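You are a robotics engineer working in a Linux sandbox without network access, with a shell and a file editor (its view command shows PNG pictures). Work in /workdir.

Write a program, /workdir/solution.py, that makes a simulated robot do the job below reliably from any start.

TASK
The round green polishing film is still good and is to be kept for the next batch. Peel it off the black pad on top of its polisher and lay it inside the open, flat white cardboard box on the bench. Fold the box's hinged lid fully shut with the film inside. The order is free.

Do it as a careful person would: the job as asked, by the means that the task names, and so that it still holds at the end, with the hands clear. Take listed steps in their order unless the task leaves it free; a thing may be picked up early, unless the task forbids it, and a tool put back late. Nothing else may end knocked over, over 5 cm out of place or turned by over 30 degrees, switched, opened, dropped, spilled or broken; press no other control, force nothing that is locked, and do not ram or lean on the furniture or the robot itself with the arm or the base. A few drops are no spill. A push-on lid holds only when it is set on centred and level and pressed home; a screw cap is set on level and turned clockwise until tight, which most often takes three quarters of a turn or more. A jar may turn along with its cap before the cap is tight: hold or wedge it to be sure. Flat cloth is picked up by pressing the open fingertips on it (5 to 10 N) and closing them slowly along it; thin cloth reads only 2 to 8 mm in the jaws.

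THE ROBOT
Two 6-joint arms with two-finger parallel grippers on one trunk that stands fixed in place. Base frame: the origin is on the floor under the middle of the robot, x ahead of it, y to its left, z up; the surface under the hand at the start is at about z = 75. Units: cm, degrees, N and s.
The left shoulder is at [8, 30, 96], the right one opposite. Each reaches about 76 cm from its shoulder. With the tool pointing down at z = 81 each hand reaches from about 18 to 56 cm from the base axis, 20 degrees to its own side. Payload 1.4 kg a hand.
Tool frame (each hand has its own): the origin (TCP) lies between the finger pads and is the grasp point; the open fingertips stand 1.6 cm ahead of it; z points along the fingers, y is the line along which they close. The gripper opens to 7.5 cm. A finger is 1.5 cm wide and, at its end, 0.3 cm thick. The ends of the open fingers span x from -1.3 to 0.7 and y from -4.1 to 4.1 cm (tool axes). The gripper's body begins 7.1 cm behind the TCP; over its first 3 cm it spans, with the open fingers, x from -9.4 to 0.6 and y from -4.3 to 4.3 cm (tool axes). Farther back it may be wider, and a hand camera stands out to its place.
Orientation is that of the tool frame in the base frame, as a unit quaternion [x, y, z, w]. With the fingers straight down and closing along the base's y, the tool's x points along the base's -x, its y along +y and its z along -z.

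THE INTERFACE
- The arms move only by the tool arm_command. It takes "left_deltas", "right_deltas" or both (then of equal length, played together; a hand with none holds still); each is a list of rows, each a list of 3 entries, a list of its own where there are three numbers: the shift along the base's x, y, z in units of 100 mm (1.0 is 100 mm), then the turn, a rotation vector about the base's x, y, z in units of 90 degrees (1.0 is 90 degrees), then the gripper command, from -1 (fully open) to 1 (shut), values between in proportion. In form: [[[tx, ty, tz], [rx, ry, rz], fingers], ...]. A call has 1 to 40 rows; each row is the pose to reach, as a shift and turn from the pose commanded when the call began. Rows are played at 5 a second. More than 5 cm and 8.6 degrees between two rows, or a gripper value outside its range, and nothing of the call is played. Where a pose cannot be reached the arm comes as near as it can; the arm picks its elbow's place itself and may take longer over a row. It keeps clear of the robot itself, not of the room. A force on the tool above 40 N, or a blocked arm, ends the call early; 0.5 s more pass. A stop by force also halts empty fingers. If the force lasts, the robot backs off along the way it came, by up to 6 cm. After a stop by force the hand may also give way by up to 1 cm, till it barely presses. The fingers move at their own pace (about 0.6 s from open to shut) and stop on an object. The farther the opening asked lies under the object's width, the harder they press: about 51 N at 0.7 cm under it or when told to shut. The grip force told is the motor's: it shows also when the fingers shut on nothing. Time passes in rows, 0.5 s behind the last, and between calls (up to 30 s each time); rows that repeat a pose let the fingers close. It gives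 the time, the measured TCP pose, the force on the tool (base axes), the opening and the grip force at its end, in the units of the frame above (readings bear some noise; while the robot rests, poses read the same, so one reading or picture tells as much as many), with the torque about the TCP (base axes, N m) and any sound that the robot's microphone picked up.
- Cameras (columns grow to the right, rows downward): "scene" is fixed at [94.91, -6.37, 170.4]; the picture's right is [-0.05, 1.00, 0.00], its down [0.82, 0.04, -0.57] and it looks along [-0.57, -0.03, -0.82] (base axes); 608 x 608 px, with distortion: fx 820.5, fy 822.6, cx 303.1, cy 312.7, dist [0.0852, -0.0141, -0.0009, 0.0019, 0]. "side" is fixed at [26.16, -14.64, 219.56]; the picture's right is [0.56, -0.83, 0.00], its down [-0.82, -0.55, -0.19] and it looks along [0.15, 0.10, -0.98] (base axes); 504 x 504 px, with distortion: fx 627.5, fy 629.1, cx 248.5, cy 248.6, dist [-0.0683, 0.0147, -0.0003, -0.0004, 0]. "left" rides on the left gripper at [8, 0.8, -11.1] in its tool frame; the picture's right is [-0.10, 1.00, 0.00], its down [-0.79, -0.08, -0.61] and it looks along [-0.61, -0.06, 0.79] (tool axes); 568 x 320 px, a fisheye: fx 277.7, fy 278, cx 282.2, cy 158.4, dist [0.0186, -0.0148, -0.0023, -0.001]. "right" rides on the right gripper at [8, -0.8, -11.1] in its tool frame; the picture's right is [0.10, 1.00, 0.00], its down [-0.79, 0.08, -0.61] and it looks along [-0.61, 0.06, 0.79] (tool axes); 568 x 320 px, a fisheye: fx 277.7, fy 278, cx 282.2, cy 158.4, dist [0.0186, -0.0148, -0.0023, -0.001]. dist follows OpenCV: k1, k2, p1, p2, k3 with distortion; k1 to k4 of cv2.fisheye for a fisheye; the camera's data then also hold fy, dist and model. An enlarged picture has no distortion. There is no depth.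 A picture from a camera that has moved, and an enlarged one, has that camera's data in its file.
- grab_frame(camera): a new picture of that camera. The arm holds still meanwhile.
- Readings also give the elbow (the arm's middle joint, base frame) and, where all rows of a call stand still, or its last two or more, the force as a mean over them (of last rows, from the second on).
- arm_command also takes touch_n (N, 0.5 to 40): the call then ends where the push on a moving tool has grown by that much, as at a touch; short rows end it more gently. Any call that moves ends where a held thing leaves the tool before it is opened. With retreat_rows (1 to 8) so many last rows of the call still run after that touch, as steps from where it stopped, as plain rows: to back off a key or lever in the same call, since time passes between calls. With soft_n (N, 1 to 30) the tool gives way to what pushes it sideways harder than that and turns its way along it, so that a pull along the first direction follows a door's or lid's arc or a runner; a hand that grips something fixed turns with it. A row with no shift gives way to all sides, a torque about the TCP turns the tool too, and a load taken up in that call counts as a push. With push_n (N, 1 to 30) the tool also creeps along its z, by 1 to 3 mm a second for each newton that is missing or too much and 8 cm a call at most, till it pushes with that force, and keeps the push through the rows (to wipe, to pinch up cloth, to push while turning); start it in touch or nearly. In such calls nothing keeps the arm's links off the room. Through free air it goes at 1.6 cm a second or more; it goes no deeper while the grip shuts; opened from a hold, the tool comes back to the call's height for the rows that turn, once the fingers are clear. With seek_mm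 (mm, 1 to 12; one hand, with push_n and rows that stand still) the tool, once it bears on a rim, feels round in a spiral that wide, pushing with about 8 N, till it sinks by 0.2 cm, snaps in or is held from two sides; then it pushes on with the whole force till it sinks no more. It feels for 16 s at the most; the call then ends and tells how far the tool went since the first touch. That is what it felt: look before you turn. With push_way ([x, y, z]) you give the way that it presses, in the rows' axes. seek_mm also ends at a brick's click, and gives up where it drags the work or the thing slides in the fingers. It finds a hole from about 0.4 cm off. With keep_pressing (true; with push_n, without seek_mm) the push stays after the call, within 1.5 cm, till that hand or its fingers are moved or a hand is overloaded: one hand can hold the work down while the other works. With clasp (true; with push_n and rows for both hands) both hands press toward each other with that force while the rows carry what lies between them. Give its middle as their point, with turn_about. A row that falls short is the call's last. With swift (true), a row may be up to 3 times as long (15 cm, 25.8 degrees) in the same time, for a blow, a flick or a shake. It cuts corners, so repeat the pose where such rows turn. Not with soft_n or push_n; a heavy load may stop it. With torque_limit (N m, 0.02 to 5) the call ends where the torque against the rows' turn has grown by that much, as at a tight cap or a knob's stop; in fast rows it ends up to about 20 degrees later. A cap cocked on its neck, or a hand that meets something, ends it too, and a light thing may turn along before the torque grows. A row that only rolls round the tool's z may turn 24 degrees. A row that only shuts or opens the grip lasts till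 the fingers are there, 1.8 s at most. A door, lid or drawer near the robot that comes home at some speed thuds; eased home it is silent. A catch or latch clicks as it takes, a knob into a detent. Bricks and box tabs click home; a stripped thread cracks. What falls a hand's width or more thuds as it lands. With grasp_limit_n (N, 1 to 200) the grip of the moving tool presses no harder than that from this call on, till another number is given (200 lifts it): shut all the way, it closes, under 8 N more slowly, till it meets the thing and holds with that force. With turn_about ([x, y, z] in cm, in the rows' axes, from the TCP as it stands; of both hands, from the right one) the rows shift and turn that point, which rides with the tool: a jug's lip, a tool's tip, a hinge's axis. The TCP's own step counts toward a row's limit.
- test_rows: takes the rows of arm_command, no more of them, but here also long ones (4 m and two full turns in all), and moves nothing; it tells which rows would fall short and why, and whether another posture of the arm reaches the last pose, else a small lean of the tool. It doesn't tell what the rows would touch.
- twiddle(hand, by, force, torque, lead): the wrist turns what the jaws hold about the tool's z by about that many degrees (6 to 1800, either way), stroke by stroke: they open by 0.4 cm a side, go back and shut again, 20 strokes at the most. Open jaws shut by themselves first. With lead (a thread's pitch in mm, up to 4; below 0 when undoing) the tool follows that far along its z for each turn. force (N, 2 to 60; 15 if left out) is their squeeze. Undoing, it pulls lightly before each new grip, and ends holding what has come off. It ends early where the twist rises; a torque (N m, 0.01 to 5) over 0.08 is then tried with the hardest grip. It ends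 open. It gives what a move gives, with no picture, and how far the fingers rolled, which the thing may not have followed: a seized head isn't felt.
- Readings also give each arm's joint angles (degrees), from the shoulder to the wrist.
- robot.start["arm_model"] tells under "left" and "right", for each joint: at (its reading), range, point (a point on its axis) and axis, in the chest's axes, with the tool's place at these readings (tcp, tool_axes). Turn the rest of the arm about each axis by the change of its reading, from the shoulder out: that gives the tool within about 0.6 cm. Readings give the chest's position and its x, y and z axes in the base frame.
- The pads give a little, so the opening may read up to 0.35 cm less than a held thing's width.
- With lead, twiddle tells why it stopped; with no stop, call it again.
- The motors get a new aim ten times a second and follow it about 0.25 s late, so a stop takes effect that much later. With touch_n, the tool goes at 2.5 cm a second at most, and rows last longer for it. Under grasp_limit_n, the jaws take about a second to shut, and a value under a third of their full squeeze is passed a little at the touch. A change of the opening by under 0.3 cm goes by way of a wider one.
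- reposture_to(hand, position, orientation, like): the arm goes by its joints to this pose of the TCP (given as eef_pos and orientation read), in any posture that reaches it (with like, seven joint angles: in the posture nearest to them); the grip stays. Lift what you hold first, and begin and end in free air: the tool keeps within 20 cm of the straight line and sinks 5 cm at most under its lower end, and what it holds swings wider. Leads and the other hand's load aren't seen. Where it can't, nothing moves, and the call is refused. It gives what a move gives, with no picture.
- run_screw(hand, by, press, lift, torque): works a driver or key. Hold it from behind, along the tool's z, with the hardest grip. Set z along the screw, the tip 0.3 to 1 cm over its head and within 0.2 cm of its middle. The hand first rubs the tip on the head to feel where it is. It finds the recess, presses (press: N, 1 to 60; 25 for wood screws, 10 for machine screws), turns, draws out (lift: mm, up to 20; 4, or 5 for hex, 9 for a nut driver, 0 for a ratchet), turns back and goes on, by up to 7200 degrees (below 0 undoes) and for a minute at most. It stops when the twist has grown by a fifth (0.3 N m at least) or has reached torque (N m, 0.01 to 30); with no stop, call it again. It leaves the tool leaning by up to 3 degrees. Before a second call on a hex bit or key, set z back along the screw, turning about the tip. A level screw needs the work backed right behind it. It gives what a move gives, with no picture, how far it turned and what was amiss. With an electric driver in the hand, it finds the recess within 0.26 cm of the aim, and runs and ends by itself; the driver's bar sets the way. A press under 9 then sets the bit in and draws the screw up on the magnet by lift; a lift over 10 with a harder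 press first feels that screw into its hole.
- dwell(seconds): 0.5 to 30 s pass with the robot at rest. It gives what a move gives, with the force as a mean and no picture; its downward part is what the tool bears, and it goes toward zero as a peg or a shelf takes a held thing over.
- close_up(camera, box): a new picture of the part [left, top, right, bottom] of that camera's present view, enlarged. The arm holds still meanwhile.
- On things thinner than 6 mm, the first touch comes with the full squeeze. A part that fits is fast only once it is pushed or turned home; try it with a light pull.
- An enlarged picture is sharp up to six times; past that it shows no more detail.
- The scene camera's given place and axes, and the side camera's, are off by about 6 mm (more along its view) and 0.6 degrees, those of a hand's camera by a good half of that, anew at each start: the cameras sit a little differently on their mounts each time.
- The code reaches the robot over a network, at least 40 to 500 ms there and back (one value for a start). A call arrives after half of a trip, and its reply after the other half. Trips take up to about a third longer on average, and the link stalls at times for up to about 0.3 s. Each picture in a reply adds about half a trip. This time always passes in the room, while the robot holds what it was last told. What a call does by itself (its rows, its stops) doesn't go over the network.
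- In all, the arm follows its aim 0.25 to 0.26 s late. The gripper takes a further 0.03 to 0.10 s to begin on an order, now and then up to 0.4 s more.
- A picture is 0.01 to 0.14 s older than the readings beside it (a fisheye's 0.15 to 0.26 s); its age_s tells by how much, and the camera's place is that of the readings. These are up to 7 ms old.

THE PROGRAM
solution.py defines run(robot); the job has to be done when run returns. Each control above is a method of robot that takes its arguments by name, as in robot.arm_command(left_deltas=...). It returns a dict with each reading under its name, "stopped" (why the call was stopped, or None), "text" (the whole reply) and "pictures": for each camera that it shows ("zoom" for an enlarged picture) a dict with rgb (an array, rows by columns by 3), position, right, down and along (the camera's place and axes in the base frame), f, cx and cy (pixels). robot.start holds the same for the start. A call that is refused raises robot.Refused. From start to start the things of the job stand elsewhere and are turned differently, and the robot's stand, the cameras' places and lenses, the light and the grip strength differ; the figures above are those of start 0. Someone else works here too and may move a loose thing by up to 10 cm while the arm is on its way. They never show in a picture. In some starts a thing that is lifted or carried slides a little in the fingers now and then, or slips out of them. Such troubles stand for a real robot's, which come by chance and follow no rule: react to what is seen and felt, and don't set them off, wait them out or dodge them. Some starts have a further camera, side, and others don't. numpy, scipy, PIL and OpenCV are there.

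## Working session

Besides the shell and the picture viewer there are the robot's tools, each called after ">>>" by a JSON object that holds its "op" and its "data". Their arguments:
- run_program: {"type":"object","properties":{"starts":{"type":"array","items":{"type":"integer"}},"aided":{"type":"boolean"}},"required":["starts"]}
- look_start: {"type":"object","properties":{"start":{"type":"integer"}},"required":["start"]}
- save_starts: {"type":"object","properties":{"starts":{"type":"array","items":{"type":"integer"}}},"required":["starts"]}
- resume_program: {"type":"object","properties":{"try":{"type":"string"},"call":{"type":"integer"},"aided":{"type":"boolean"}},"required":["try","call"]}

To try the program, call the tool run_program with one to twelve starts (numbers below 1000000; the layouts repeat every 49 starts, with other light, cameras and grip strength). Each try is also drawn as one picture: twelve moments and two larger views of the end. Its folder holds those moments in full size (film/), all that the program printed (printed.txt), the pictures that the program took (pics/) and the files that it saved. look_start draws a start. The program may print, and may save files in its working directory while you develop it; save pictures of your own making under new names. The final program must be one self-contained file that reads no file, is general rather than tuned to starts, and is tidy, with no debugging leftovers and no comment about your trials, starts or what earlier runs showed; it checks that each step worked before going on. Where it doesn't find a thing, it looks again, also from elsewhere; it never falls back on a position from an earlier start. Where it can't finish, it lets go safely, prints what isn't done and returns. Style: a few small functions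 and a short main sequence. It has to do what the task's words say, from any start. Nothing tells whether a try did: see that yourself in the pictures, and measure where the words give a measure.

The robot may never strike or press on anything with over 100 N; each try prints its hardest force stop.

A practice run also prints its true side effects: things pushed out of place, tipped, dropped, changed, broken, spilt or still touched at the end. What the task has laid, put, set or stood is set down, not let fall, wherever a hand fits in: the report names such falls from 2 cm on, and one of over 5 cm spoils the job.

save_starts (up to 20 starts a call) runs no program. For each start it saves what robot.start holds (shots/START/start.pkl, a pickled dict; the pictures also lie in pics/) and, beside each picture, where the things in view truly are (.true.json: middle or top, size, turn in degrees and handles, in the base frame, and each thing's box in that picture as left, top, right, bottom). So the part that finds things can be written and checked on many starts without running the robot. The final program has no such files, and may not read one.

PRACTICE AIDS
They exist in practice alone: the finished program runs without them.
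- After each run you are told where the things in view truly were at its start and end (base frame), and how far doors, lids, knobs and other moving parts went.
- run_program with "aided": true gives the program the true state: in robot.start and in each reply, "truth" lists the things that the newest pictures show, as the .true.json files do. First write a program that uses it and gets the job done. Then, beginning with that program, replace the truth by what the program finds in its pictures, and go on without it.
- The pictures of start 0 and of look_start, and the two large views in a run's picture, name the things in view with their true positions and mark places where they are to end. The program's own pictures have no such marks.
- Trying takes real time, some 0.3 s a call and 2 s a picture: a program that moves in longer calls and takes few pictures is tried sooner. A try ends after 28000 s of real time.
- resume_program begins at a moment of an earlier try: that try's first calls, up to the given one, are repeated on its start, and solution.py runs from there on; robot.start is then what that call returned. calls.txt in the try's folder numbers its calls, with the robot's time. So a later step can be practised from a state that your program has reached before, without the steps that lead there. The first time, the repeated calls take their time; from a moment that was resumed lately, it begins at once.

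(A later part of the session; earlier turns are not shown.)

View /workdir/dev/m.png

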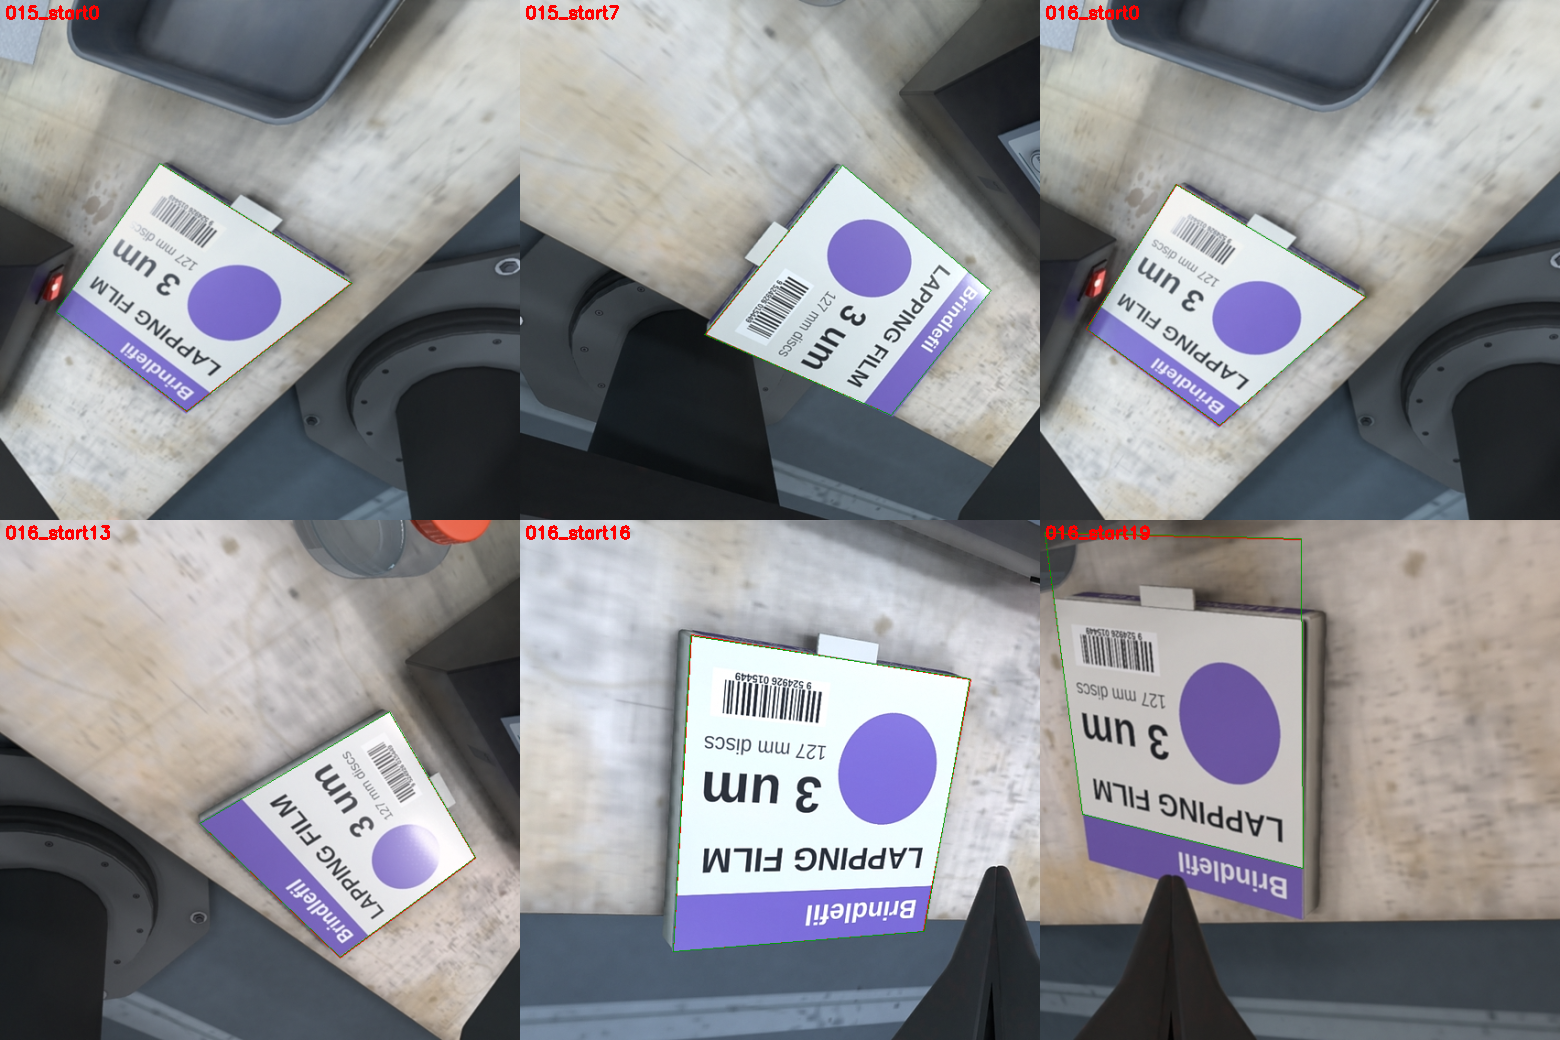

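```bash
cd /workdir/dev/p; ls -la; cat build.sh res.sh; cat a_head.py b_see.py
```

```text
total 160
drwxr-xr-x 2 agent agent  4096 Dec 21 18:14 .
drwxr-xr-x 3 agent agent  4096 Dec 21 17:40 ..
-rw-r--r-- 1 agent agent  2562 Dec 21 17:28 a_head.py
-rw-r--r-- 1 agent agent  8531 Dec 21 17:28 b_see.py
-rwxr-xr-x 1 agent agent   196 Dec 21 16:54 build.sh
-rw-r--r-- 1 agent agent  4208 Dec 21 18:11 c_plan.py
-rw-r--r-- 1 agent agent  5239 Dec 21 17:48 d_arm.py
-rw-r--r-- 1 agent agent 10930 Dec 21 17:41 e_steps.py
-rwxr-xr-x 1 agent agent   646 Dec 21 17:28 res.sh
-rw-r--r-- 1 agent agent  1536 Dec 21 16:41 t_box.py
-rw-r--r-- 1 agent agent  1106 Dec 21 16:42 t_box2.py
-rw-r--r-- 1 agent agent  1792 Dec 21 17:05 t_cal.py
-rw-r--r-- 1 agent agent  1551 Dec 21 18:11 t_fold.py
-rw-r--r-- 1 agent agent  1297 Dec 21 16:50 t_lid.py
-rw-r--r-- 1 agent agent   794 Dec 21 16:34 t_place.py
-rw-r--r-- 1 agent agent  1261 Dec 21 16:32 t_plan.py
-rw-r--r-- 1 agent agent  1042 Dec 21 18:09 t_plan2.py
-rw-r--r-- 1 agent agent   888 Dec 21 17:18 t_prof.py
-rw-r--r-- 1 agent agent   653 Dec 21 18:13 t_rest.py
-rw-r--r-- 1 agent agent   843 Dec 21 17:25 t_ring.py
-rw-r--r-- 1 agent agent   602 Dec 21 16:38 t_scene.py
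-rw-r--r-- 1 agent agent   557 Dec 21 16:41 t_scene2.py
-rw-r--r-- 1 agent agent  1523 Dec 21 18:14 t_shut.py
-rw-r--r-- 1 agent agent  1643 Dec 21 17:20 t_tip.py
-rw-r--r-- 1 agent agent  1344 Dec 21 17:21 t_tip2.py
-rw-r--r-- 1 agent agent  1173 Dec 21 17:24 t_tip3.py
-rw-r--r-- 1 agent agent  2603 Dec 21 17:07 t_x.py
-rw-r--r-- 1 agent agent  2029 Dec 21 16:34 x_data.py
-rw-r--r-- 1 agent agent   846 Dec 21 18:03 x_osc.py
-rw-r--r-- 1 agent agent  1165 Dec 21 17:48 x_stroke.py
-rw-r--r-- 1 agent agent  5203 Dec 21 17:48 z_dbg.py
-rw-r--r-- 1 agent agent    20 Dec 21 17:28 z_opt.py
-rw-r--r-- 1 agent agent  2466 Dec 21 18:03 z_res.py
#!/bin/bash
cd /workdir/dev/p; cat a_head.py b_see.py c_plan.py d_arm.py e_steps.py $@ > /workdir/solution.py; python3 -c "exec(open('/workdir/solution.py').read())" && wc -l /workdir/solution.py
#!/bin/bash
# res.sh RUN NAME experiment.py [index] : builds a solution that resumes at that step
cd /workdir/dev/p; python3 - "$@" <<'P'
import sys,json
S=[json.loads(l) for l in open('/workdir/runs/%s/states.txt'%sys.argv[1])]
d=[s for s in S if s['name']==sys.argv[2]][int(sys.argv[4]) if len(sys.argv)>4 else 0]
pad=[s for s in S if s['name']=='slide_film'][0]['args'][0]
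open('z_res.py','w').write('STATE=%r\nPAD=%r\n'%(d,pad)+open(sys.argv[3]).read()+'\ndef _run(robot):\n    arm,args=undump(robot,STATE); NCALL[0]=STATE["call"]; experiment(arm,unfl(PAD),*args)\n')
print('resume at call',d['call'])
P
./build.sh z_dbg.py z_opt.py z_res.py
"""Take the green film off its polisher, lay it in its box and fold the lid shut.

The film lies flush on its pad, so a fingertip first slides its edge out over
the rim. The jaws pinch that edge, lift the film off and roll it down into the
box. A fingertip then swings the lid shut. Units are cm and degrees.
"""
from itertools import product

import cv2
import numpy as np
from scipy import ndimage
from scipy.optimize import least_squares
from scipy.spatial.transform import Rotation as Rot

UP = np.array([0.0, 0.0, 1.0])
BENCH_Z = 75.0
FILM_R, FREE_FILM = 6.35, 10.5           # its radius, and its length beyond the fingertips
PLATE = np.array([-0.7, -0.3, -3.4])     # middle of the polisher's top plate from its pad
PLATE_HALF, POST_OFF = 11.9, 9.4
RIM_HALF, RIM_HIGH, FLOOR = 6.9, 1.4, 0.4
HINGE = np.array([7.0, 0.0, 1.5])        # box frame: on the bench, x toward the hinge
LID_LONG, LID_OPEN = 14.2, 125.0
TIP = np.array([0.0, 0.0, 1.6])          # fingertips in the tool frame
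FINGER = np.array([[0.85, 2.27, -6.2], [0.84, 2.25, -5.45],      # a shut finger's outline
                   [0.79, 0.65, -1.45], [0.75, 0.2, 1.3]])       # as the hand's camera sees it
WRIST = np.array([4.42, 0.0, 16.6])      # TCP from the wrist's centre, tool axes
UPPER_ARM, FOREARM, WRIST_LINK = 26.4, 25.22, 7.41
MOST_ROOM = 3.5                          # more room round the hand is of no use


class GiveUp(Exception):
    """A step could not be done."""


def turn(axes, angles):
    return Rot.from_euler(axes, angles, degrees=True)


def way(azimuth):
    return np.array([np.cos(np.radians(azimuth)), np.sin(np.radians(azimuth)), 0.0])


def bearing(vector):
    return np.degrees(np.arctan2(vector[1], vector[0]))


def tool(heading, tilt, roll):
    """Fingers down, then tilted toward a heading and rolled about their own axis."""
    return turn('ZYZ', [heading, 180 - tilt, roll])


class Frame:
    """A place and an orientation."""

    def __init__(self, p, R):
        self.p, self.R = np.array(p, float), R

    def out(self, points):
        return self.p + self.R.apply(points)

    def into(self, points):
        return self.R.inv().apply(points - self.p)

    def carry(self, other):
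        return Frame(self.out(other.p), self.R * other.R)

    def inverse(self):
        return Frame(self.into(np.zeros(3)), self.R.inv())

    def shifted(self, shift):
        return Frame(self.p + shift, self.R)

    @property
    def yaw(self):
        return bearing(self.R.apply([1, 0, 0]))


def level(p, yaw=0.0):
    return Frame(p, turn('z', yaw))


# ---------------------------------------------------------------- seeing

class View:
    """A picture that can be sampled at points of the room; what is not seen reads NaN."""

    def __init__(self, picture, hand_error=None):
        self.picture, self.eye = picture, np.array(picture['position'], float)
        self.axes = np.array([picture['right'], picture['down'], picture['along']])
        self.focal = np.array([picture['f'], picture.get('fy', picture['f'])])
        self.centre = np.array([picture['cx'], picture['cy']])
        rgb = picture['rgb'].astype(np.float32)
        if hand_error:
            self.eye, self.axes = hand_error.out(self.eye), hand_error.R.apply(self.axes)
            rows, columns = np.indices(rgb.shape[:2])
            shut_fingers = (rows - self.centre[1] + 0.13 * self.focal[1]
                            > 1.34 * np.abs(columns - self.centre[0]))
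            rgb[shut_fingers] = np.nan
        self.grey = rgb.mean(axis=2)
        self.green = rgb[..., 1] - (rgb[..., 0] + rgb[..., 2]) / 2

    def pixels(self, points):
        pic = self.picture
        seen = (points - self.eye) @ self.axes.T
        off = np.hypot(seen[..., 0], seen[..., 1]) + 1e-9
        angle, k = np.minimum(np.arctan2(off, seen[..., 2]), 1.3), pic.get('dist', [0, 0])
        if pic.get('model') == 'fisheye':
            radius = angle * np.polyval([k[3], k[2], k[1], k[0], 1], angle**2)
        else:
            radius = np.tan(angle) * np.polyval([k[1], k[0], 1], np.minimum(np.tan(angle)**2, 1))
        return seen[..., :2] * (radius / off)[..., None] * self.focal + self.centre

    def sample(self, image, points):
        u, v = np.moveaxis(self.pixels(points), -1, 0)
        return ndimage.map_coordinates(image, [v, u], order=1, cval=np.nan)


def grid(frame, half, step):
    """Points of a square in the frame's plane, indexed [x, y]."""
    ticks = np.arange(-half, half + step / 2, step)
    flat = np.array(np.meshgrid(ticks, ticks, [0.0], indexing='ij')).reshape(3, -1).T
    return frame.out(flat).reshape(len(ticks), len(ticks), 3)


def find_disc(view, middle, span, heights):
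    """Where a level green disc of the film's size stands out most, and by how much."""
    radii = np.linalg.norm(grid(level([0, 0, 0]), 8, 0.5), axis=2)
    disc, ring = (radii < FILM_R) * 1.0, ((radii > FILM_R) & (radii < 8)) * 1.0
    found = []
    for z in heights:
        points = grid(level([middle[0], middle[1], z]), span + 8, 0.5)
        green = view.sample(view.green, points)
        inside, around = (
            cv2.filter2D(np.nan_to_num(green), -1, area)
            / np.maximum(cv2.filter2D(np.isfinite(green) * 1.0, -1, area), 0.6 * area.sum())
            for area in (disc, ring))
        score, points = (inside - np.maximum(around, 0))[16:-16, 16:-16], points[16:-16, 16:-16]
        best = np.unravel_index(score.argmax(), score.shape)
        found.append((score[best], level(points[best])))
    return max(found, key=lambda item: item[0])


def find_squares(view, middle, span, half, yaws, slack):
    """Level squares near `middle` whose sides lie on straight edges, the clearest first."""
    step, found = 0.2, []
    side, rim = int(round(half / step)), int(round(half / step)) + 5
    for yaw in yaws:
        points = grid(level(middle, yaw), span + rim * step, step)
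        top, score = np.log(view.sample(view.grey, points) + 30), 0
        for axis in (0, 1):
            slope = np.tanh(np.nan_to_num(np.gradient(top, axis=axis)) / 0.03)
            lines = np.abs(ndimage.uniform_filter1d(slope, int(1.8 * side), axis=1 - axis))
            lines = np.sqrt(ndimage.maximum_filter1d(lines, int(2 * slack / step) + 1, axis=axis))
            lines = ndimage.uniform_filter1d(lines, 5, axis=axis)
            score = score + np.roll(lines, side, axis) + np.roll(lines, -side, axis)
        score, points = score[rim:-rim, rim:-rim], points[rim:-rim, rim:-rim]
        best = np.unravel_index(score.argmax(), score.shape)
        found.append((score[best], level(points[best], yaw)))
    return [frame for _, frame in sorted(found, key=lambda item: -item[0])]


def edge_table(image, pixels, along, ridge):
    """How clearly the image steps down, or shows a thin bright line, across each outline point."""
    across = along[:, ::-1] * [-1, 1] / np.linalg.norm(along, axis=1)[:, None]
    patch = (pixels[:, None, None] + np.arange(-40, 40.1, 0.25)[:, None, None] * across[:, None, None]
             + np.linspace(-1, 1, 5)[:, None] * along[:, None, None])
    profile = ndimage.map_coordinates(image, [patch[..., 1], patch[..., 0]], order=1, cval=np.nan)
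    profile = ndimage.gaussian_filter1d(profile.mean(axis=2), 2, axis=1)
    if ridge:
        drops = [np.maximum(profile - np.roll(profile, shift, axis=1), 0) for shift in (-12, 12)]
        strength = np.nan_to_num(np.sqrt(drops[0] * drops[1]))
    else:
        strength = np.nan_to_num(np.maximum(np.roll(profile, 4, 1) - np.roll(profile, -4, 1), 0))
    strength[:, :12] = strength[:, -12:] = 0
    return across, strength / (strength + 15)


def fit_outline(view, image, frame, points, tangents, doubt, ridge):
    """Shift and turn a frame, by about `doubt` cm, until its outline lies on the image's edges.

    Also gives how clearly each point of the outline was seen, from 0 to 1.
    """
    random, x = np.random.default_rng(0), np.zeros(6)
    spread, index = np.array([1, 1, 1, 2.5, 2.5, 2.5]) * doubt, np.arange(len(points))

    def placed(x):
        return Frame(frame.p + x[:3], Rot.from_rotvec(x[3:], degrees=True) * frame.R)

    for widest in (1.0, 0.2):
        pixels = view.pixels(placed(x).out(points))
        along = view.pixels(placed(x).out(points + tangents)) - pixels
        across, table = edge_table(image, pixels, along, ridge)
        slopes = np.array([((view.pixels(placed(x + 0.01 * unit).out(points)) - pixels) * across).sum(1)
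                           for unit in np.eye(6)]) * 100 * table.any(axis=1)
        crowd = np.zeros((1, 6))
        for blur in np.geomspace(widest * 20, 0.2, 12):
            stiffness = slopes @ slopes.T / (len(points) * blur**2) + np.diag(1 / spread**2)
            trials = random.multivariate_normal(np.zeros(6), np.linalg.inv(stiffness) / 3, 4000)
            crowd = np.vstack([crowd, crowd[random.integers(len(crowd), size=4000)] + trials])
            cells = np.clip(np.rint(4 * crowd @ slopes).astype(int) + 160, 0, 320)
            clear = ndimage.maximum_filter1d(table, 1 + 2 * int(blur), axis=1)[index, cells]
            order = np.argsort(0.004 * (((x + crowd) / spread)**2).sum(1) - clear.mean(1))
            crowd = crowd[order[:100]]
        x = x + crowd[0]
    return placed(x), clear[order[0]]


def fit_film(view, frame, doubt):
    normals = np.array([way(azimuth) for azimuth in range(0, 360, 6)])
    return fit_outline(view, view.green + 0.2 * view.grey, frame, FILM_R * normals,
                       np.cross(UP, normals) * 0.3, doubt, False)


def fit_box(view, frame, doubt):
    normals = np.repeat([way(azimuth) for azimuth in range(0, 360, 90)], 12, axis=0)
    tangents = np.cross(UP, normals)
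    points = RIM_HALF * normals + RIM_HIGH * UP + np.tile(np.linspace(-6, 6, 12), 4)[:, None] * tangents
    return fit_outline(view, view.grey, frame, points, tangents * 0.5, doubt, True)


def fit_fingers(views, hand):
    """Where the shut fingers appear in the tool frame; they alone are dark in all the views."""
    corners = np.vstack([FINGER, FINGER[::-1] * [1, -1, 1]])
    points = np.linspace(corners[:-1], corners[1:], 19)[1::2].reshape(-1, 3)
    tangents = np.tile(np.diff(corners, axis=0), (9, 1))
    tangents *= 0.1 / np.linalg.norm(tangents, axis=1)[:, None]
    eye, brightest = hand.into(views[-1].eye), np.max([view.grey for view in views], axis=0)
    frame, clear = fit_outline(views[-1], -brightest, Frame(views[-1].eye, hand.R), points - eye,
                               tangents, 0.3, False)
    return hand.inverse().carry(Frame(frame.out(-eye), frame.R)), clear


def lid_vote(view, box):
    """1 if plain light card stands up at this box's hinge, -1 if not, 0 if that is hidden."""
    lid = lid_frame(box, LID_OPEN)
    grey = view.sample(cv2.GaussianBlur(view.grey, (0, 0), 1.5),
                       grid(Frame(lid.out([5, 0, 0]), lid.R), 4, 0.25))
    rough = np.abs(grey - ndimage.convolve(grey, np.ones((7, 7)) / 49, mode='nearest'))
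    card = (rough < 0.9) & (grey > 0.6 * np.nanpercentile(view.grey, 90))
    return np.mean((2.0 * card - 1) * np.isfinite(rough))
```

```bash
cd /workdir/dev/p; cat c_plan.py d_arm.py
```

```text
# ---------------------------------------------------------------- planning

def joints(side, pose):
    """Swing, shoulder, elbow, wrist, sway and roll (radians) that put the tool at a pose."""
    wrist = pose.out(-WRIST) - [6, 30 * side, 96]
    swing = np.arctan2(wrist[1], wrist[0])
    pitch, sway, roll = (Rot.from_euler('z', -swing) * pose.R).as_euler('YXZ')
    pitch %= 2 * np.pi
    out = np.hypot(*wrist[:2]) - 2 - WRIST_LINK * np.sin(pitch)
    high = wrist[2] - WRIST_LINK * np.cos(pitch)
    elbow = np.arccos(np.clip((out**2 + high**2 - UPPER_ARM**2 - FOREARM**2)
                              / (2 * UPPER_ARM * FOREARM), -1, 1))
    shoulder = np.arctan2(high, out) + np.angle(UPPER_ARM + FOREARM * np.exp(1j * elbow))
    return np.array([swing, shoulder, elbow, pitch + shoulder - elbow, sway, roll])


def tool_pose(side, q):
    pitch = q[3] - q[1] + q[2]
    wrist = (2 + UPPER_ARM * np.exp(1j * q[1]) + FOREARM * np.exp(1j * (q[1] - q[2]))
             + WRIST_LINK * 1j * np.exp(-1j * pitch))
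    R = Rot.from_euler('z', q[0]) * Rot.from_euler('YXZ', [pitch, q[4], q[5]])
    return Frame([6, 30 * side, 96 + wrist.imag] + wrist.real * way(np.degrees(q[0]))
                 + R.apply(WRIST), R)


def spare_reach(q):
    """How far the joints are from their limits and the elbow from straight, as a length."""
    elbow, wrist, sway, roll = np.degrees(q[2:])
    angle = min(160 - elbow, 88 - abs(wrist - 103.8), 88 - abs(sway), 118 - abs(roll))
    return min(angle / 4, (elbow - 20) / 6)


def hand_points(opening):
    """Points on the hand's outline in the tool frame, without the fingertips."""
    parts = [((-9.4, 0.6), (-4.3, 4.3), (-9.5, -7.1)), ((-7.3, -1.5), (-2.9, 2.9), (-22, -10)),
             ((7.2, 10.2), (-2.1, 2.1), (-13.4, -10.4)), ((-1.5, 7.2), (-1, 1), (-12.7, -11.5))]
    for z, back, thick in ((-2, 3.3, 1.6), (-4, 4.6, 2.3), (-5.5, 8.3, 2.6)):
        parts.append(((-back, 0.6), (-opening / 2 - thick, opening / 2 + thick), (z, z)))
    return np.array([point for part in parts for point in product(
        *(np.linspace(a, b, int(np.ceil((b - a) / 2.5)) + 1) for a, b in part))])


def polisher_blocks(pad):
    """Blocks (frame, middle, half sizes) round the polisher, its posts and what stands beside it."""
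    blocks = [((0, 0, -12), (12, 12, 12)), ((0, 0, -16), (14.8, 12, 8.5)),
              ((0, 0, -18.5), (17.6, 12, 5)), ((0, 0, -15.5), (17.5, 40, 8)),
              ((0, 0, -24), (80, 80, 1))]
    for x, y in product((-1, 1), repeat=2):
        corner = np.array([x, y, 0])
        blocks += [(corner * POST_OFF + 4.4 * UP, (1.4, 1.4, 4.4)),
                   (corner * (POST_OFF - 1.2) + 4.2 * UP, (1, 1, 0.5)),
                   (corner * (POST_OFF + 2) + 6.2 * UP, (2.6, 2.6, 1.2))]
    return [(pad, PLATE + middle, half) for middle, half in blocks]


def lid_frame(box, angle):
    """Origin on the hinge, x along the lid, z out of its inner face."""
    return Frame(box.out(HINGE), box.R * turn('y', 180 + angle))


def lid_block(box):
    return lid_frame(box, LID_OPEN), (7.6, 0, 0), (7.6, 7, 0.1)


def clearance(points, blocks):
    least = np.inf
    for frame, middle, half in blocks:
        over = np.abs(frame.into(points) - middle) - half
        gaps = np.linalg.norm(np.maximum(over, 0), axis=1) + np.minimum(over.max(axis=1), 0)
        least = min(least, gaps.min())
    return least


def choose(arm, options, blocks, opening=0.0):
    """Of (penalty, poses) options, the poses that best keep off joint limits and blocks."""
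    hand, least, best = hand_points(opening), 25.0, None

    def cramp(room):
        return 6 / np.clip(room, 0.1, MOST_ROOM)

    for penalty, poses in sorted(options, key=lambda option: option[0]):
        if penalty + cramp(MOST_ROOM) >= least:
            break
        room = min(spare_reach(joints(arm.side, pose) - arm.offsets) for pose in poses)
        if penalty + cramp(room) < least:
            room = min(room, clearance(np.vstack([pose.out(hand) for pose in poses]), blocks))
            if penalty + cramp(room) < least:
                least, best = penalty + cramp(room), poses
    if best is None:
        raise GiveUp('there is no room for the hand')
    return best


# ---------------------------------------------------------------- moving

class Arm:
    """One arm. Its joints read some degrees off; `offsets` is learnt from what its camera sees."""

    def __init__(self, robot, side):
        self.robot, self.side, self.name = robot, side, 'left' if side > 0 else 'right'
        self.base, self.opening = np.array([6.0, 30 * side, 0]), 0.0
        self.offsets, self.sightings, self.mount = np.zeros(6), [], level([0, 0, 0])
        self.read(robot.start)
        self.sent = self.reading

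    def read(self, reply):
        self.reading = Frame(reply[self.name + '_eef_pos'],
                             Rot.from_quat(reply[self.name + '_orientation']))
        self.width = reply[self.name + '_width']

    def corrected(self, pose, sign=1):
        return tool_pose(self.side, joints(self.side, pose) + sign * self.offsets)

    @property
    def pose(self):
        return self.corrected(self.reading)

    @property
    def aim(self):
        return self.corrected(self.sent)

    def radial(self, point):
        return bearing(point - self.base)

    def play(self, poses):
        for first in range(0, len(poses), 40):
            part = [self.corrected(pose, -1) for pose in poses[first:first + 40]]
            rows = [[((pose.p - self.sent.p) / 10).tolist(),
                     ((pose.R * self.sent.R.inv()).as_rotvec(degrees=True) / 90).tolist(),
                     1 - self.opening / 3.75] for pose in part]
            reply = self.robot.arm_command(**{self.name + '_deltas': rows})
            self.read(reply)
            cut_short = reply['stopped'] or 'out of reach' in reply['text']
            self.sent = self.reading if cut_short else part[-1]
            if reply['stopped']:
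                raise GiveUp(reply['stopped'])

    def move(self, *goals, step=1.0):
        """Straight lines through the goals, `step` cm a row."""
        poses, start = [], self.aim
        for goal in goals:
            shift, spin = goal.p - start.p, (goal.R * start.R.inv()).as_rotvec()
            count = int(max(np.linalg.norm(shift) / step, np.linalg.norm(spin) / 0.1)) + 1
            poses += [Frame(start.p + t * shift, Rot.from_rotvec(t * spin) * start.R)
                      for t in np.linspace(0, 1, count + 1)[1:]]
            start = goal
        self.play(poses)

    def swing(self, goal):
        """A long move that keeps every joint between its two end values."""
        start, end = joints(self.side, self.aim), joints(self.side, goal)
        count = int(np.linalg.norm((end - start) / [0.04, 0.04, 0.05, 0.07, 0.07, 0.1])) + 1
        self.play([tool_pose(self.side, start + t * (end - start))
                   for t in np.linspace(0, 1, count + 1)[1:]])

    def settle(self, goal):
        """Lead the aim on until the soft joints bring the hand to the goal; gives the miss."""
        self.move(goal, step=0.5)
        for _ in range(3):
            miss = goal.p - self.pose.p
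            if np.linalg.norm(miss) < 0.15 or np.linalg.norm(self.aim.p + miss - goal.p) > 1.5:
                break
            self.move(Frame(self.aim.p + miss, goal.R * self.pose.R.inv() * self.aim.R), step=0.5)
        return np.linalg.norm(goal.p - self.pose.p)

    def press(self, lead):
        """Come down until something holds the hand `lead` cm above its aim."""
        for _ in range(6):
            short = lead - (self.pose.p[2] - self.aim.p[2])
            if short < 0.15:
                return
            self.move(self.aim.shifted(-short * UP), step=0.3)

    def grip(self, opening):
        self.opening = opening
        self.play([self.aim] * 5)

    def picture(self):
        return self.robot.grab_frame(camera=self.name)['pictures'][self.name]

    def view(self, points=None):
        """What the hand's camera sees, enlarged to the given points if any."""
        error = self.pose.carry(self.mount).carry(self.reading.inverse())
        view = View(self.picture(), error)
        if points is None:
            return view
        pixels, size = view.pixels(points).reshape(-1, 2), np.array(view.grey.shape[::-1])
        box = [*np.clip(pixels.min(0), 0, size - 40), *np.clip(pixels.max(0), 40, size)]
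        reply = self.robot.close_up(camera=self.name, box=[int(edge) for edge in box])
        return View(reply['pictures']['zoom'], error)

    def learn(self, seen, place, doubts):
        """Refit the offsets so that all things seen lie level and at their known places.

        `doubts` are those of x, y, z and the tilt. Gives the thing just seen as it then appears.
        """
        local = self.pose.inverse().carry(seen)
        self.sightings.append((joints(self.side, self.reading), local, place, doubts))

        def misses(offsets):
            found = [np.degrees(offsets) / 3]
            for q, local, place, doubts in self.sightings:
                thing = tool_pose(self.side, q + offsets).carry(local)
                found += [(thing.p - place) / doubts[:3], np.degrees(thing.R.apply(UP)[:2]) / doubts[3]]
            return np.concatenate(found)

        self.offsets = least_squares(misses, self.offsets, loss='soft_l1', f_scale=2).x
        seen = self.pose.carry(local)
        return level(seen.p, seen.yaw)
```

```bash
cd /workdir/dev/p; cat e_steps.py; cat z_dbg.py z_opt.py; cat ../lg.sh
```

```text
# ---------------------------------------------------------------- finding

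def rest(arm, azimuth):
    arm.swing(Frame(arm.base + 25 * way(azimuth) + 101 * UP, tool(azimuth, 20, 0)))


def lookout(arm, heading):
    """A pose above everything on the bench, with the camera facing along the heading."""
    return Frame(arm.base + 36 * way(heading) + 113 * UP, tool(heading, 62, 90 * arm.side))


def overviews(robot, arms):
    for camera in ('scene', 'side'):
        if camera in robot.start['pictures']:
            yield View(robot.grab_frame(camera=camera)['pictures'][camera])
    for arm in arms:
        for inward in (0, 30):
            arm.swing(lookout(arm, -inward * arm.side))
            yield arm.view()
        rest(arm, 0)


def find_pad(robot, arms):
    """The middle of the pad under the green film, turned as its polisher is."""
    for view in overviews(robot, arms):
        score, disc = find_disc(view, [60, 0], 60, range(80, 121, 2))
        if score > 15:
            film = fit_film(view, disc, 1)[0].p
            plates = find_squares(view, level(film, bearing(film)).out(PLATE), 1.6, PLATE_HALF,
                                  bearing(film) + np.arange(-45, 45, 1.5), 0.5)
            return level(film, plates[0].yaw)
    raise GiveUp('the green film was not found')


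def sight_film(arm, near, span):
    """The film, measured in a close-up; it is to lie within `span` of `near`."""
    view = arm.view(grid(near, 8 + span / 2, 8 + span / 2))
    score, disc = find_disc(view, near.p, span, near.p[2] + np.linspace(-span, span, 13))
    film, clear = fit_film(view, disc, span / 3)
    if score < 10 or clear.mean() < 0.3:
        raise GiveUp('the film is not on its pad')
    return film


def sight_box(arm, near):
    """The box, if it stands within 3 cm of `near`, and the close-up that shows it."""
    view = arm.view(grid(near, 11, 11))
    rims = find_squares(view, near.out(RIM_HIGH * UP), 3, RIM_HALF, near.yaw + np.arange(-6, 7, 3), 0.6)
    box, clear = fit_box(view, rims[0].shifted(-RIM_HIGH * UP), 1.5)
    return box if clear.mean() > 0.38 else None, view


def on_bench(arm, box):
    far = max(np.linalg.norm(box.p - arm.pose.p) / 15, 1)
    return arm.learn(box, BENCH_Z * UP, [np.inf, np.inf, 0.25 * far, 0.7 * far**2])


def look_down(arm, spot):
    reach = min(np.linalg.norm((spot - arm.base)[:2]) + 2, 45)
    heading = arm.radial(spot) + arm.side * np.degrees(9 / reach)
    arm.swing(Frame(arm.base + reach * way(heading) + 104 * UP, tool(heading, 38, 90 * arm.side)))


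def find_mount(arm, pad):
    """Learn how the hand's camera sits on its mount."""
    views = []
    for pose in (lookout(arm, arm.radial(pad.p)), lookout(arm, -20 * arm.side), arm.aim):
        arm.swing(pose)
        views.append(View(arm.picture()))
    fingers, clear = fit_fingers(views, arm.reading)
    if clear.mean() > 0.5:
        arm.mount = fingers.inverse()


def find_box(arm, pad):
    """Look down on the bench before the polisher, from place to place, for the box and its lid."""
    for aside in (0, 10, -10, 20, -20):
        spot = pad.out([-29, aside * arm.side, 0]) * [1, 1, 0] + (BENCH_Z + RIM_HIGH) * UP
        look_down(arm, spot)
        rims = find_squares(arm.view(), spot, 20, RIM_HALF, range(0, 90, 3), 0.6)
        box, view = sight_box(arm, rims[0].shifted(-RIM_HIGH * UP))
        if box:
            turned = [Frame(box.p, box.R * turn('z', angle)) for angle in (0, 90, 180, 270)]
            votes = [lid_vote(view, box) for box in turned]
            if max(votes) > max(-0.1, sorted(votes)[-2] + 0.3):
                return on_bench(arm, turned[np.argmax(votes)])
    raise GiveUp('the open box was not found')


def look_at_pad(arm, pad):
    heading = arm.radial(pad.p)
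    arm.swing(Frame(pad.p - 17 * way(heading) + 12 * UP, tool(heading + 12 * arm.side, 62, 90 * arm.side)))
    return sight_film(arm, pad, 6)


# ---------------------------------------------------------------- the job

def tip_at(point, R):
    return Frame(point - R.apply(TIP), R)


def plan_stroke(arm, pad):
    """Poses of a fingertip that comes down on the film and draws it outward between two posts."""
    options = []
    for face, aslant, skew, tilt, start in product((-90, 0, 90), (-15, 0, 15), range(-30, 31, 15),
                                                   range(54, 79, 6), (2, 3.3, 4.5)):
        inward = pad.yaw + face + aslant
        R = tool(inward + skew, tilt, 0)
        touch = Frame(pad.p - start * way(inward) - R.apply(TIP + [0.7, 0, 0]), R)
        end = touch.shifted((start - 7) * way(inward))
        options.append((abs(aslant) / 50 + abs(skew) / 60 + (tilt - 54) / 12 + (start - 2) / 3,
                        [touch, end, touch.shifted(1.5 * UP), end.shifted(4 * UP)]))
    return choose(arm, options, polisher_blocks(pad))[:2]


def slide_film(arm, pad):
    """Stroke the film until its edge stands out far enough over the pad's rim; gives the film."""
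    touch, end = plan_stroke(arm, pad)
    length = np.linalg.norm(end.p - touch.p)
    outward, depth, slid = (end.p - touch.p) / length, 1.5, -np.inf
    for _ in range(8):
        film = look_at_pad(arm, pad)
        before, slid = slid, (film.p - pad.p) @ outward
        if slid > 3.2:
            return film
        if slid < before + 0.3:
            depth += 0.4
        stroke = min(length, 5.1 - slid) * outward
        arm.swing(touch.shifted(9 * UP + 6 * outward))
        arm.move(touch.shifted(4 * UP + 2 * outward), touch.shifted(1.5 * UP))
        arm.move(touch.shifted(-depth * UP), touch.shifted(stroke - depth * UP), step=0.3)
        arm.move(touch.shifted(stroke - 0.8 * outward + 3 * UP), step=0.5)
        arm.move(touch.shifted(9 * UP + 6 * outward))
    raise GiveUp('the film does not slide on its pad')


def peel_film(arm, pad, film):
    """Pinch the edge that stands out and lift the film off. Tells whether the jaws hold it."""
    inward, options = bearing(pad.p - film.p), []
    for skew, tilt, roll in product(range(-30, 31, 15), (66, 72, 78), (90, -90)):
        ahead = way(inward + skew)
        pinch = tip_at(film.p - 4.9 * ahead + 0.15 * UP, tool(inward + skew, tilt, roll * arm.side))
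        before = pinch.shifted(-3 * ahead)
        options.append((abs(skew) / 30 + abs(tilt - 72) / 12 + (roll < 0),
                        [pinch, before, before.shifted(4 * UP - 1.5 * ahead), pinch.shifted(10 * UP - 8 * ahead)]))
    pinch, before, near, clear = choose(arm, options, polisher_blocks(pad), 2.2)
    arm.swing(clear)
    arm.move(near)
    shift = sight_film(arm, level(film.p), 2).p - film.p
    arm.opening = 2.2
    arm.settle(before.shifted(shift))
    if arm.settle(pinch.shifted(shift)) > 0.6:
        arm.move(before.shifted(shift))
    arm.grip(0)
    arm.move(arm.aim.shifted(4 * UP), step=0.5)
    arm.move(clear)
    return arm.width > 0.07


def roll_down(heading, tilt, roll):
    """Poses in the box's frame that land the film's free edge at a wall and unroll it from there."""
    slope, R = np.radians(90 - tilt), tool(heading, tilt, roll)
    landed = np.array([4.8 - FREE_FILM * np.cos(slope), FREE_FILM * np.sin(slope)])
    curled = [np.array([6.6 - FREE_FILM + radius * (slope - np.sin(slope)),
                        max(radius * (1 - np.cos(slope)), 1.6)]) for radius in (FREE_FILM / slope, 3.5)]
    return [tip_at(along * way(heading) + (FLOOR + high) * UP, R)
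            for along, high in (landed + [0, 8], landed + [0, 2], landed, *curled)]


def lay_film(arm, pad, box):
    """Unroll the film into the box and let go; gives the box, or None if it has been moved."""
    rolled = 90 * np.sign(joints(arm.side, arm.aim)[5])
    options = [(abs(tilt - 40) / 25 + abs((heading + 45) % 90 - 45) / 60 + 1.5 * (roll != rolled),
                [box.carry(pose) for pose in roll_down(heading, tilt, roll)])
               for heading, tilt, roll in product(range(0, 360, 15), range(0, 51, 10), (90, -90))]
    poses = choose(arm, options, polisher_blocks(pad) + [lid_block(box)], 2.0)
    above, *path = [box.inverse().carry(pose) for pose in poses]
    arm.swing(box.carry(above))
    for pose in path:
        arm.settle(box.carry(pose))
        seen, _ = sight_box(arm, box)
        if not seen or np.linalg.norm(seen.p - box.p) > 2.5:
            arm.move(box.carry(above))
            return None
        box = on_bench(arm, seen)
    arm.settle(box.carry(path[-1]))
    arm.grip(2.0)
    arm.move(arm.aim.shifted(arm.aim.R.apply(-3.5 * UP)), step=0.4)
    arm.move(box.carry(path[0]))
    arm.grip(0)
    return box


def film_offset(arm, box):
    """The box as it now stands, and where the film's middle lies in it."""
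    seen, view = sight_box(arm, box)
    if not seen:
        raise GiveUp('the box was lost from sight')
    score, disc = find_disc(view, seen.p, 8, [seen.p[2] + FLOOR])
    if score < 15:
        raise GiveUp('the film is not in the box')
    offset = seen.into(fit_film(view, Frame(disc.p, seen.R), 0.5)[0].p)
    return on_bench(arm, seen), offset


def fold_lid(arm, pad, box):
    """Come up behind the lid with a fingertip, swing it over and press it home."""
    def behind_lid(angle, aside, R, off=0.5):
        return tip_at(lid_frame(box, angle).out([12, aside, -off]), R)

    options = []
    for heading, tilt, roll, aside in product(range(0, 360, 45), (0, 20, 35), (90, -90, 0), (0, -4, 4)):
        R = tool(box.yaw + heading, tilt, roll * arm.side)
        arc = [behind_lid(angle, aside, R) for angle in range(135, -1, -15)]
        start = arc[0].shifted(3 * way(box.yaw))
        lean = R.apply(UP) - tool(box.yaw + 180, 20, 0).apply(UP)
        options.append((2 * np.linalg.norm(lean) + abs(aside) / 5 + (roll != 90) * 0.4,
                        [start.shifted(10 * UP), start, *arc]))
    above, start, *arc = choose(arm, options, polisher_blocks(pad))
    arm.move(arm.aim.shifted((100 - arm.aim.p[2]) * UP))
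    arm.swing(above)
    arm.move(start, arc[0])
    arm.move(*arc[1:], step=0.55)
    arm.move(arc[-1].shifted(-1.1 * UP), step=0.15)
    arm.move(arc[-1].shifted(6 * UP), step=0.5)
    arm.move(arc[-1].shifted(16 * UP))


def run(robot):
    arms = Arm(robot, 1), Arm(robot, -1)
    for arm in arms:
        rest(arm, 0)
    pad = find_pad(robot, arms)
    arm, idle = arms if pad.p[1] > 0 else arms[::-1]
    rest(idle, 35 * idle.side)
    find_mount(arm, pad)
    box = find_box(arm, pad)
    arm.swing(lookout(arm, arm.radial(pad.p)))
    pad = level(arm.learn(look_at_pad(arm, pad), pad.p, [0.9, 0.9, 0.9, 0.4]).p, pad.yaw)
    if not any(peel_film(arm, pad, slide_film(arm, pad)) for _ in range(3)):
        raise GiveUp('the film could not be pinched')
    arm.swing(lookout(arm, arm.radial(pad.p)))
    for _ in range(3):
        box = lay_film(arm, pad, find_box(arm, pad))
        if box:
            break
    box, offset = film_offset(arm, box)
    fold_lid(arm, pad, box)
    look_down(arm, box.p)
    arm.view(grid(box, 11, 11))


# ---- development hooks
import inspect, traceback
np.set_printoptions(precision=2,suppress=True,linewidth=200)
def log(*a):
    with open('log.txt','a') as f: print(*a,file=f)
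TRUTH={}; NCALL=[0]
def tru():
    f,b,l=(TRUTH.get(n) for n in ('polishing film','lapping film box','film box lid'))
    s=''
    if f: s+=' film %s top %s'%(f['centre'],f['top_z'])
    if b: s+=' box %s yaw %s tilt %s'%(b['centre'],b['yaw'],b['tilt'])
    if l and b: s+=' hinge %.0f lid %s'%(bearing(np.array(l['pivot'])-b['centre']),l['now'])
    if f and l and b and f['centre'][2]<80: s+=' inbox %s'%level(b['centre'],bearing(np.array(l['pivot'])-b['centre'])).into(np.array(f['centre']))
    return s and 'TRUE'+s
def _hook(robot):
    for t in robot.start.get('truth',[]): TRUTH.setdefault(t['name'],t)
    for n in ('arm_command','grab_frame','close_up','dwell'):
        def wrap(fn,n):
            def f(**k):
                o=fn(**k); NCALL[0]+=1
                for t in o.get('truth',[]) or []:
                    if t['name'] in ('polishing film','lapping film box','film box lid'): TRUTH[t['name']]=t
                if n=='arm_command':
                    extra=[l for l in o['text'].split('\n') if not l.startswith(('left_','right_','t:','chest','right joints','left joints','stopped','truth'))]
                    if extra or o['stopped']: log('   !!',o['stopped'],extra)
                return o
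            return f
        setattr(robot,n,wrap(getattr(robot,n),n))
_read=Arm.read
def _r(s,o):
    _read(s,o); s.o=o
Arm.read=_r
_play=Arm.play
def _p(s,poses,**k):
    try: _play(s,poses,**k)
    finally:
        o=s.o; st=[f for f in inspect.stack()[1:] if f.function not in ('move','swing','grip','_p','play')]
        fr=st[1] if st[0].function in ('settle','press') else st[0]
        log('#%d %s:%d%s'%(NCALL[0],fr.function,fr.lineno,'+'*(fr is not st[0])),s.name[0],'t',o['t'],'cmd',poses[-1].p,'lag',s.pose.p-poses[-1].p,'dR',(s.pose.R*poses[-1].R.inv()).as_rotvec(degrees=True).round(1),'w',s.width,'F',np.array(o[s.name+'_wrist_force']))
        if any(k in SRC(fr) for k in SHOTS): snap(s)
Arm.play=_p
SHOTS=[]
def SRC(fr): return (fr.code_context or [''])[0]
def snap(s):
    s.robot.grab_frame(camera=s.name); v=SCENE[0]; X=s.pose.out(TIP*2); u,w=v.pixels(X); Q=12*v.focal[0]/np.linalg.norm(X-v.eye)
    s.robot.close_up(camera='scene',box=[int(max(0,u-Q)),int(max(0,w-Q)),int(min(608,u+Q)),int(min(608,w+Q))]); log('      snap',tru())
SCENE=[]
def show(x):
    if isinstance(x,Frame): return '<%s yaw %.1f tilt %s>'%(x.p,x.yaw,np.degrees(x.R.apply(UP)[:2]).round(1))
    if isinstance(x,View): return 'view'
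    if isinstance(x,tuple): return ' '.join(show(y) for y in x)
    if isinstance(x,np.ndarray) and x.size>8: return 'clear %.2f %s'%(x.mean(),x[:len(x)//4*4].reshape(4,-1).mean(1))
    if isinstance(x,(float,np.floating)): return '%.2f'%x
    return str(x)
STEPS=('slide_film','peel_film','lay_film','film_offset','fold_lid','nudge_film','centre_film','find_box','shut_lid')
def fl(f): return [f.p.tolist(),f.R.as_quat().tolist()]
def unfl(x): return Frame(x[0],Rot.from_quat(x[1]))
def dump(name,a):
    import json; s=a[0]
    with open('states.txt','a') as f: print(json.dumps(dict(call=NCALL[0],name=name,side=s.side,opening=s.opening,offsets=s.offsets.tolist(),mount=fl(s.mount),sent=fl(s.sent),sightings=[[q.tolist(),fl(l),np.array(p).tolist(),[min(x,1e9) for x in d]] for q,l,p,d in s.sightings],args=[fl(x) for x in a[1:] if isinstance(x,Frame)])),file=f)
def undump(robot,d):
    s=Arm(robot,d['side']); s.opening=d['opening']; s.offsets=np.array(d['offsets']); s.mount=unfl(d['mount']); s.sent=unfl(d['sent'])
    s.sightings=[(np.array(q),unfl(l),np.array(p),dd) for q,l,p,dd in d['sightings']]; return s,[unfl(x) for x in d['args']]
def _trace(name,truth=False):
    fn=globals()[name]
    def f(*a,**k):
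        if a and isinstance(a[0],Arm) and name in STEPS: dump(name,a)
        r=fn(*a,**k); log('   #%d %s ->'%(NCALL[0],name),show(r),tru() if truth else ''); return r
    globals()[name]=f
for _n in ('fit_box','fit_film','lid_vote','find_disc','fit_fingers'): _trace(_n)
for _n in ('find_pad','find_box','slide_film','peel_film','lay_film','film_offset','fold_lid','sight_film','on_bench','lid_is_shut','nudge_film'):
    if _n in globals(): _trace(_n,True)
_learn=Arm.learn
def _l(s,*a):
    r=_learn(s,*a); log('   offsets',np.degrees(s.offsets).round(1)); return r
Arm.learn=_l
_choose=choose
def choose(arm,options,blocks,opening=0.0):
    r=_choose(arm,options,blocks,opening); pen=[o[0] for o in options if o[1] is r][0]
    z=r[0].R.apply(UP)
    log('   choose pen %.2f reach %.1f clear %.1f heading %.0f tilt %.0f q %s'%(pen,min(spare_reach(joints(arm.side,p)-arm.offsets) for p in r),clearance(np.vstack([p.out(hand_points(opening)) for p in r]),blocks),bearing(z),np.degrees(np.arccos(-z[2])),np.degrees(joints(arm.side,r[0])).round()))
    return r
_run=run
def run(robot):
    _hook(robot); log(tru())
    if 'scene' in robot.start['pictures']: SCENE.append(View(robot.start['pictures']['scene']))
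    try: _run(robot)
    except Exception: log(traceback.format_exc()); print(traceback.format_exc().strip().split('\n')[-1])
    log('END',tru())
SHOTS=['arm.grip(']
#!/bin/bash
# short log
grep -v "find_disc\|lid_vote\|fit_film\|fit_box\|offsets\|rest:\|find_mount:\|run:\|look_at_pad:\|look_down:" /workdir/runs/$1/log.txt | sed 's/ tilt \[0. 0.\]//g; s/ tilt 0 / /; s/  */ /g; s/TRUE/T/' | cut -c1-${2:-190}
```

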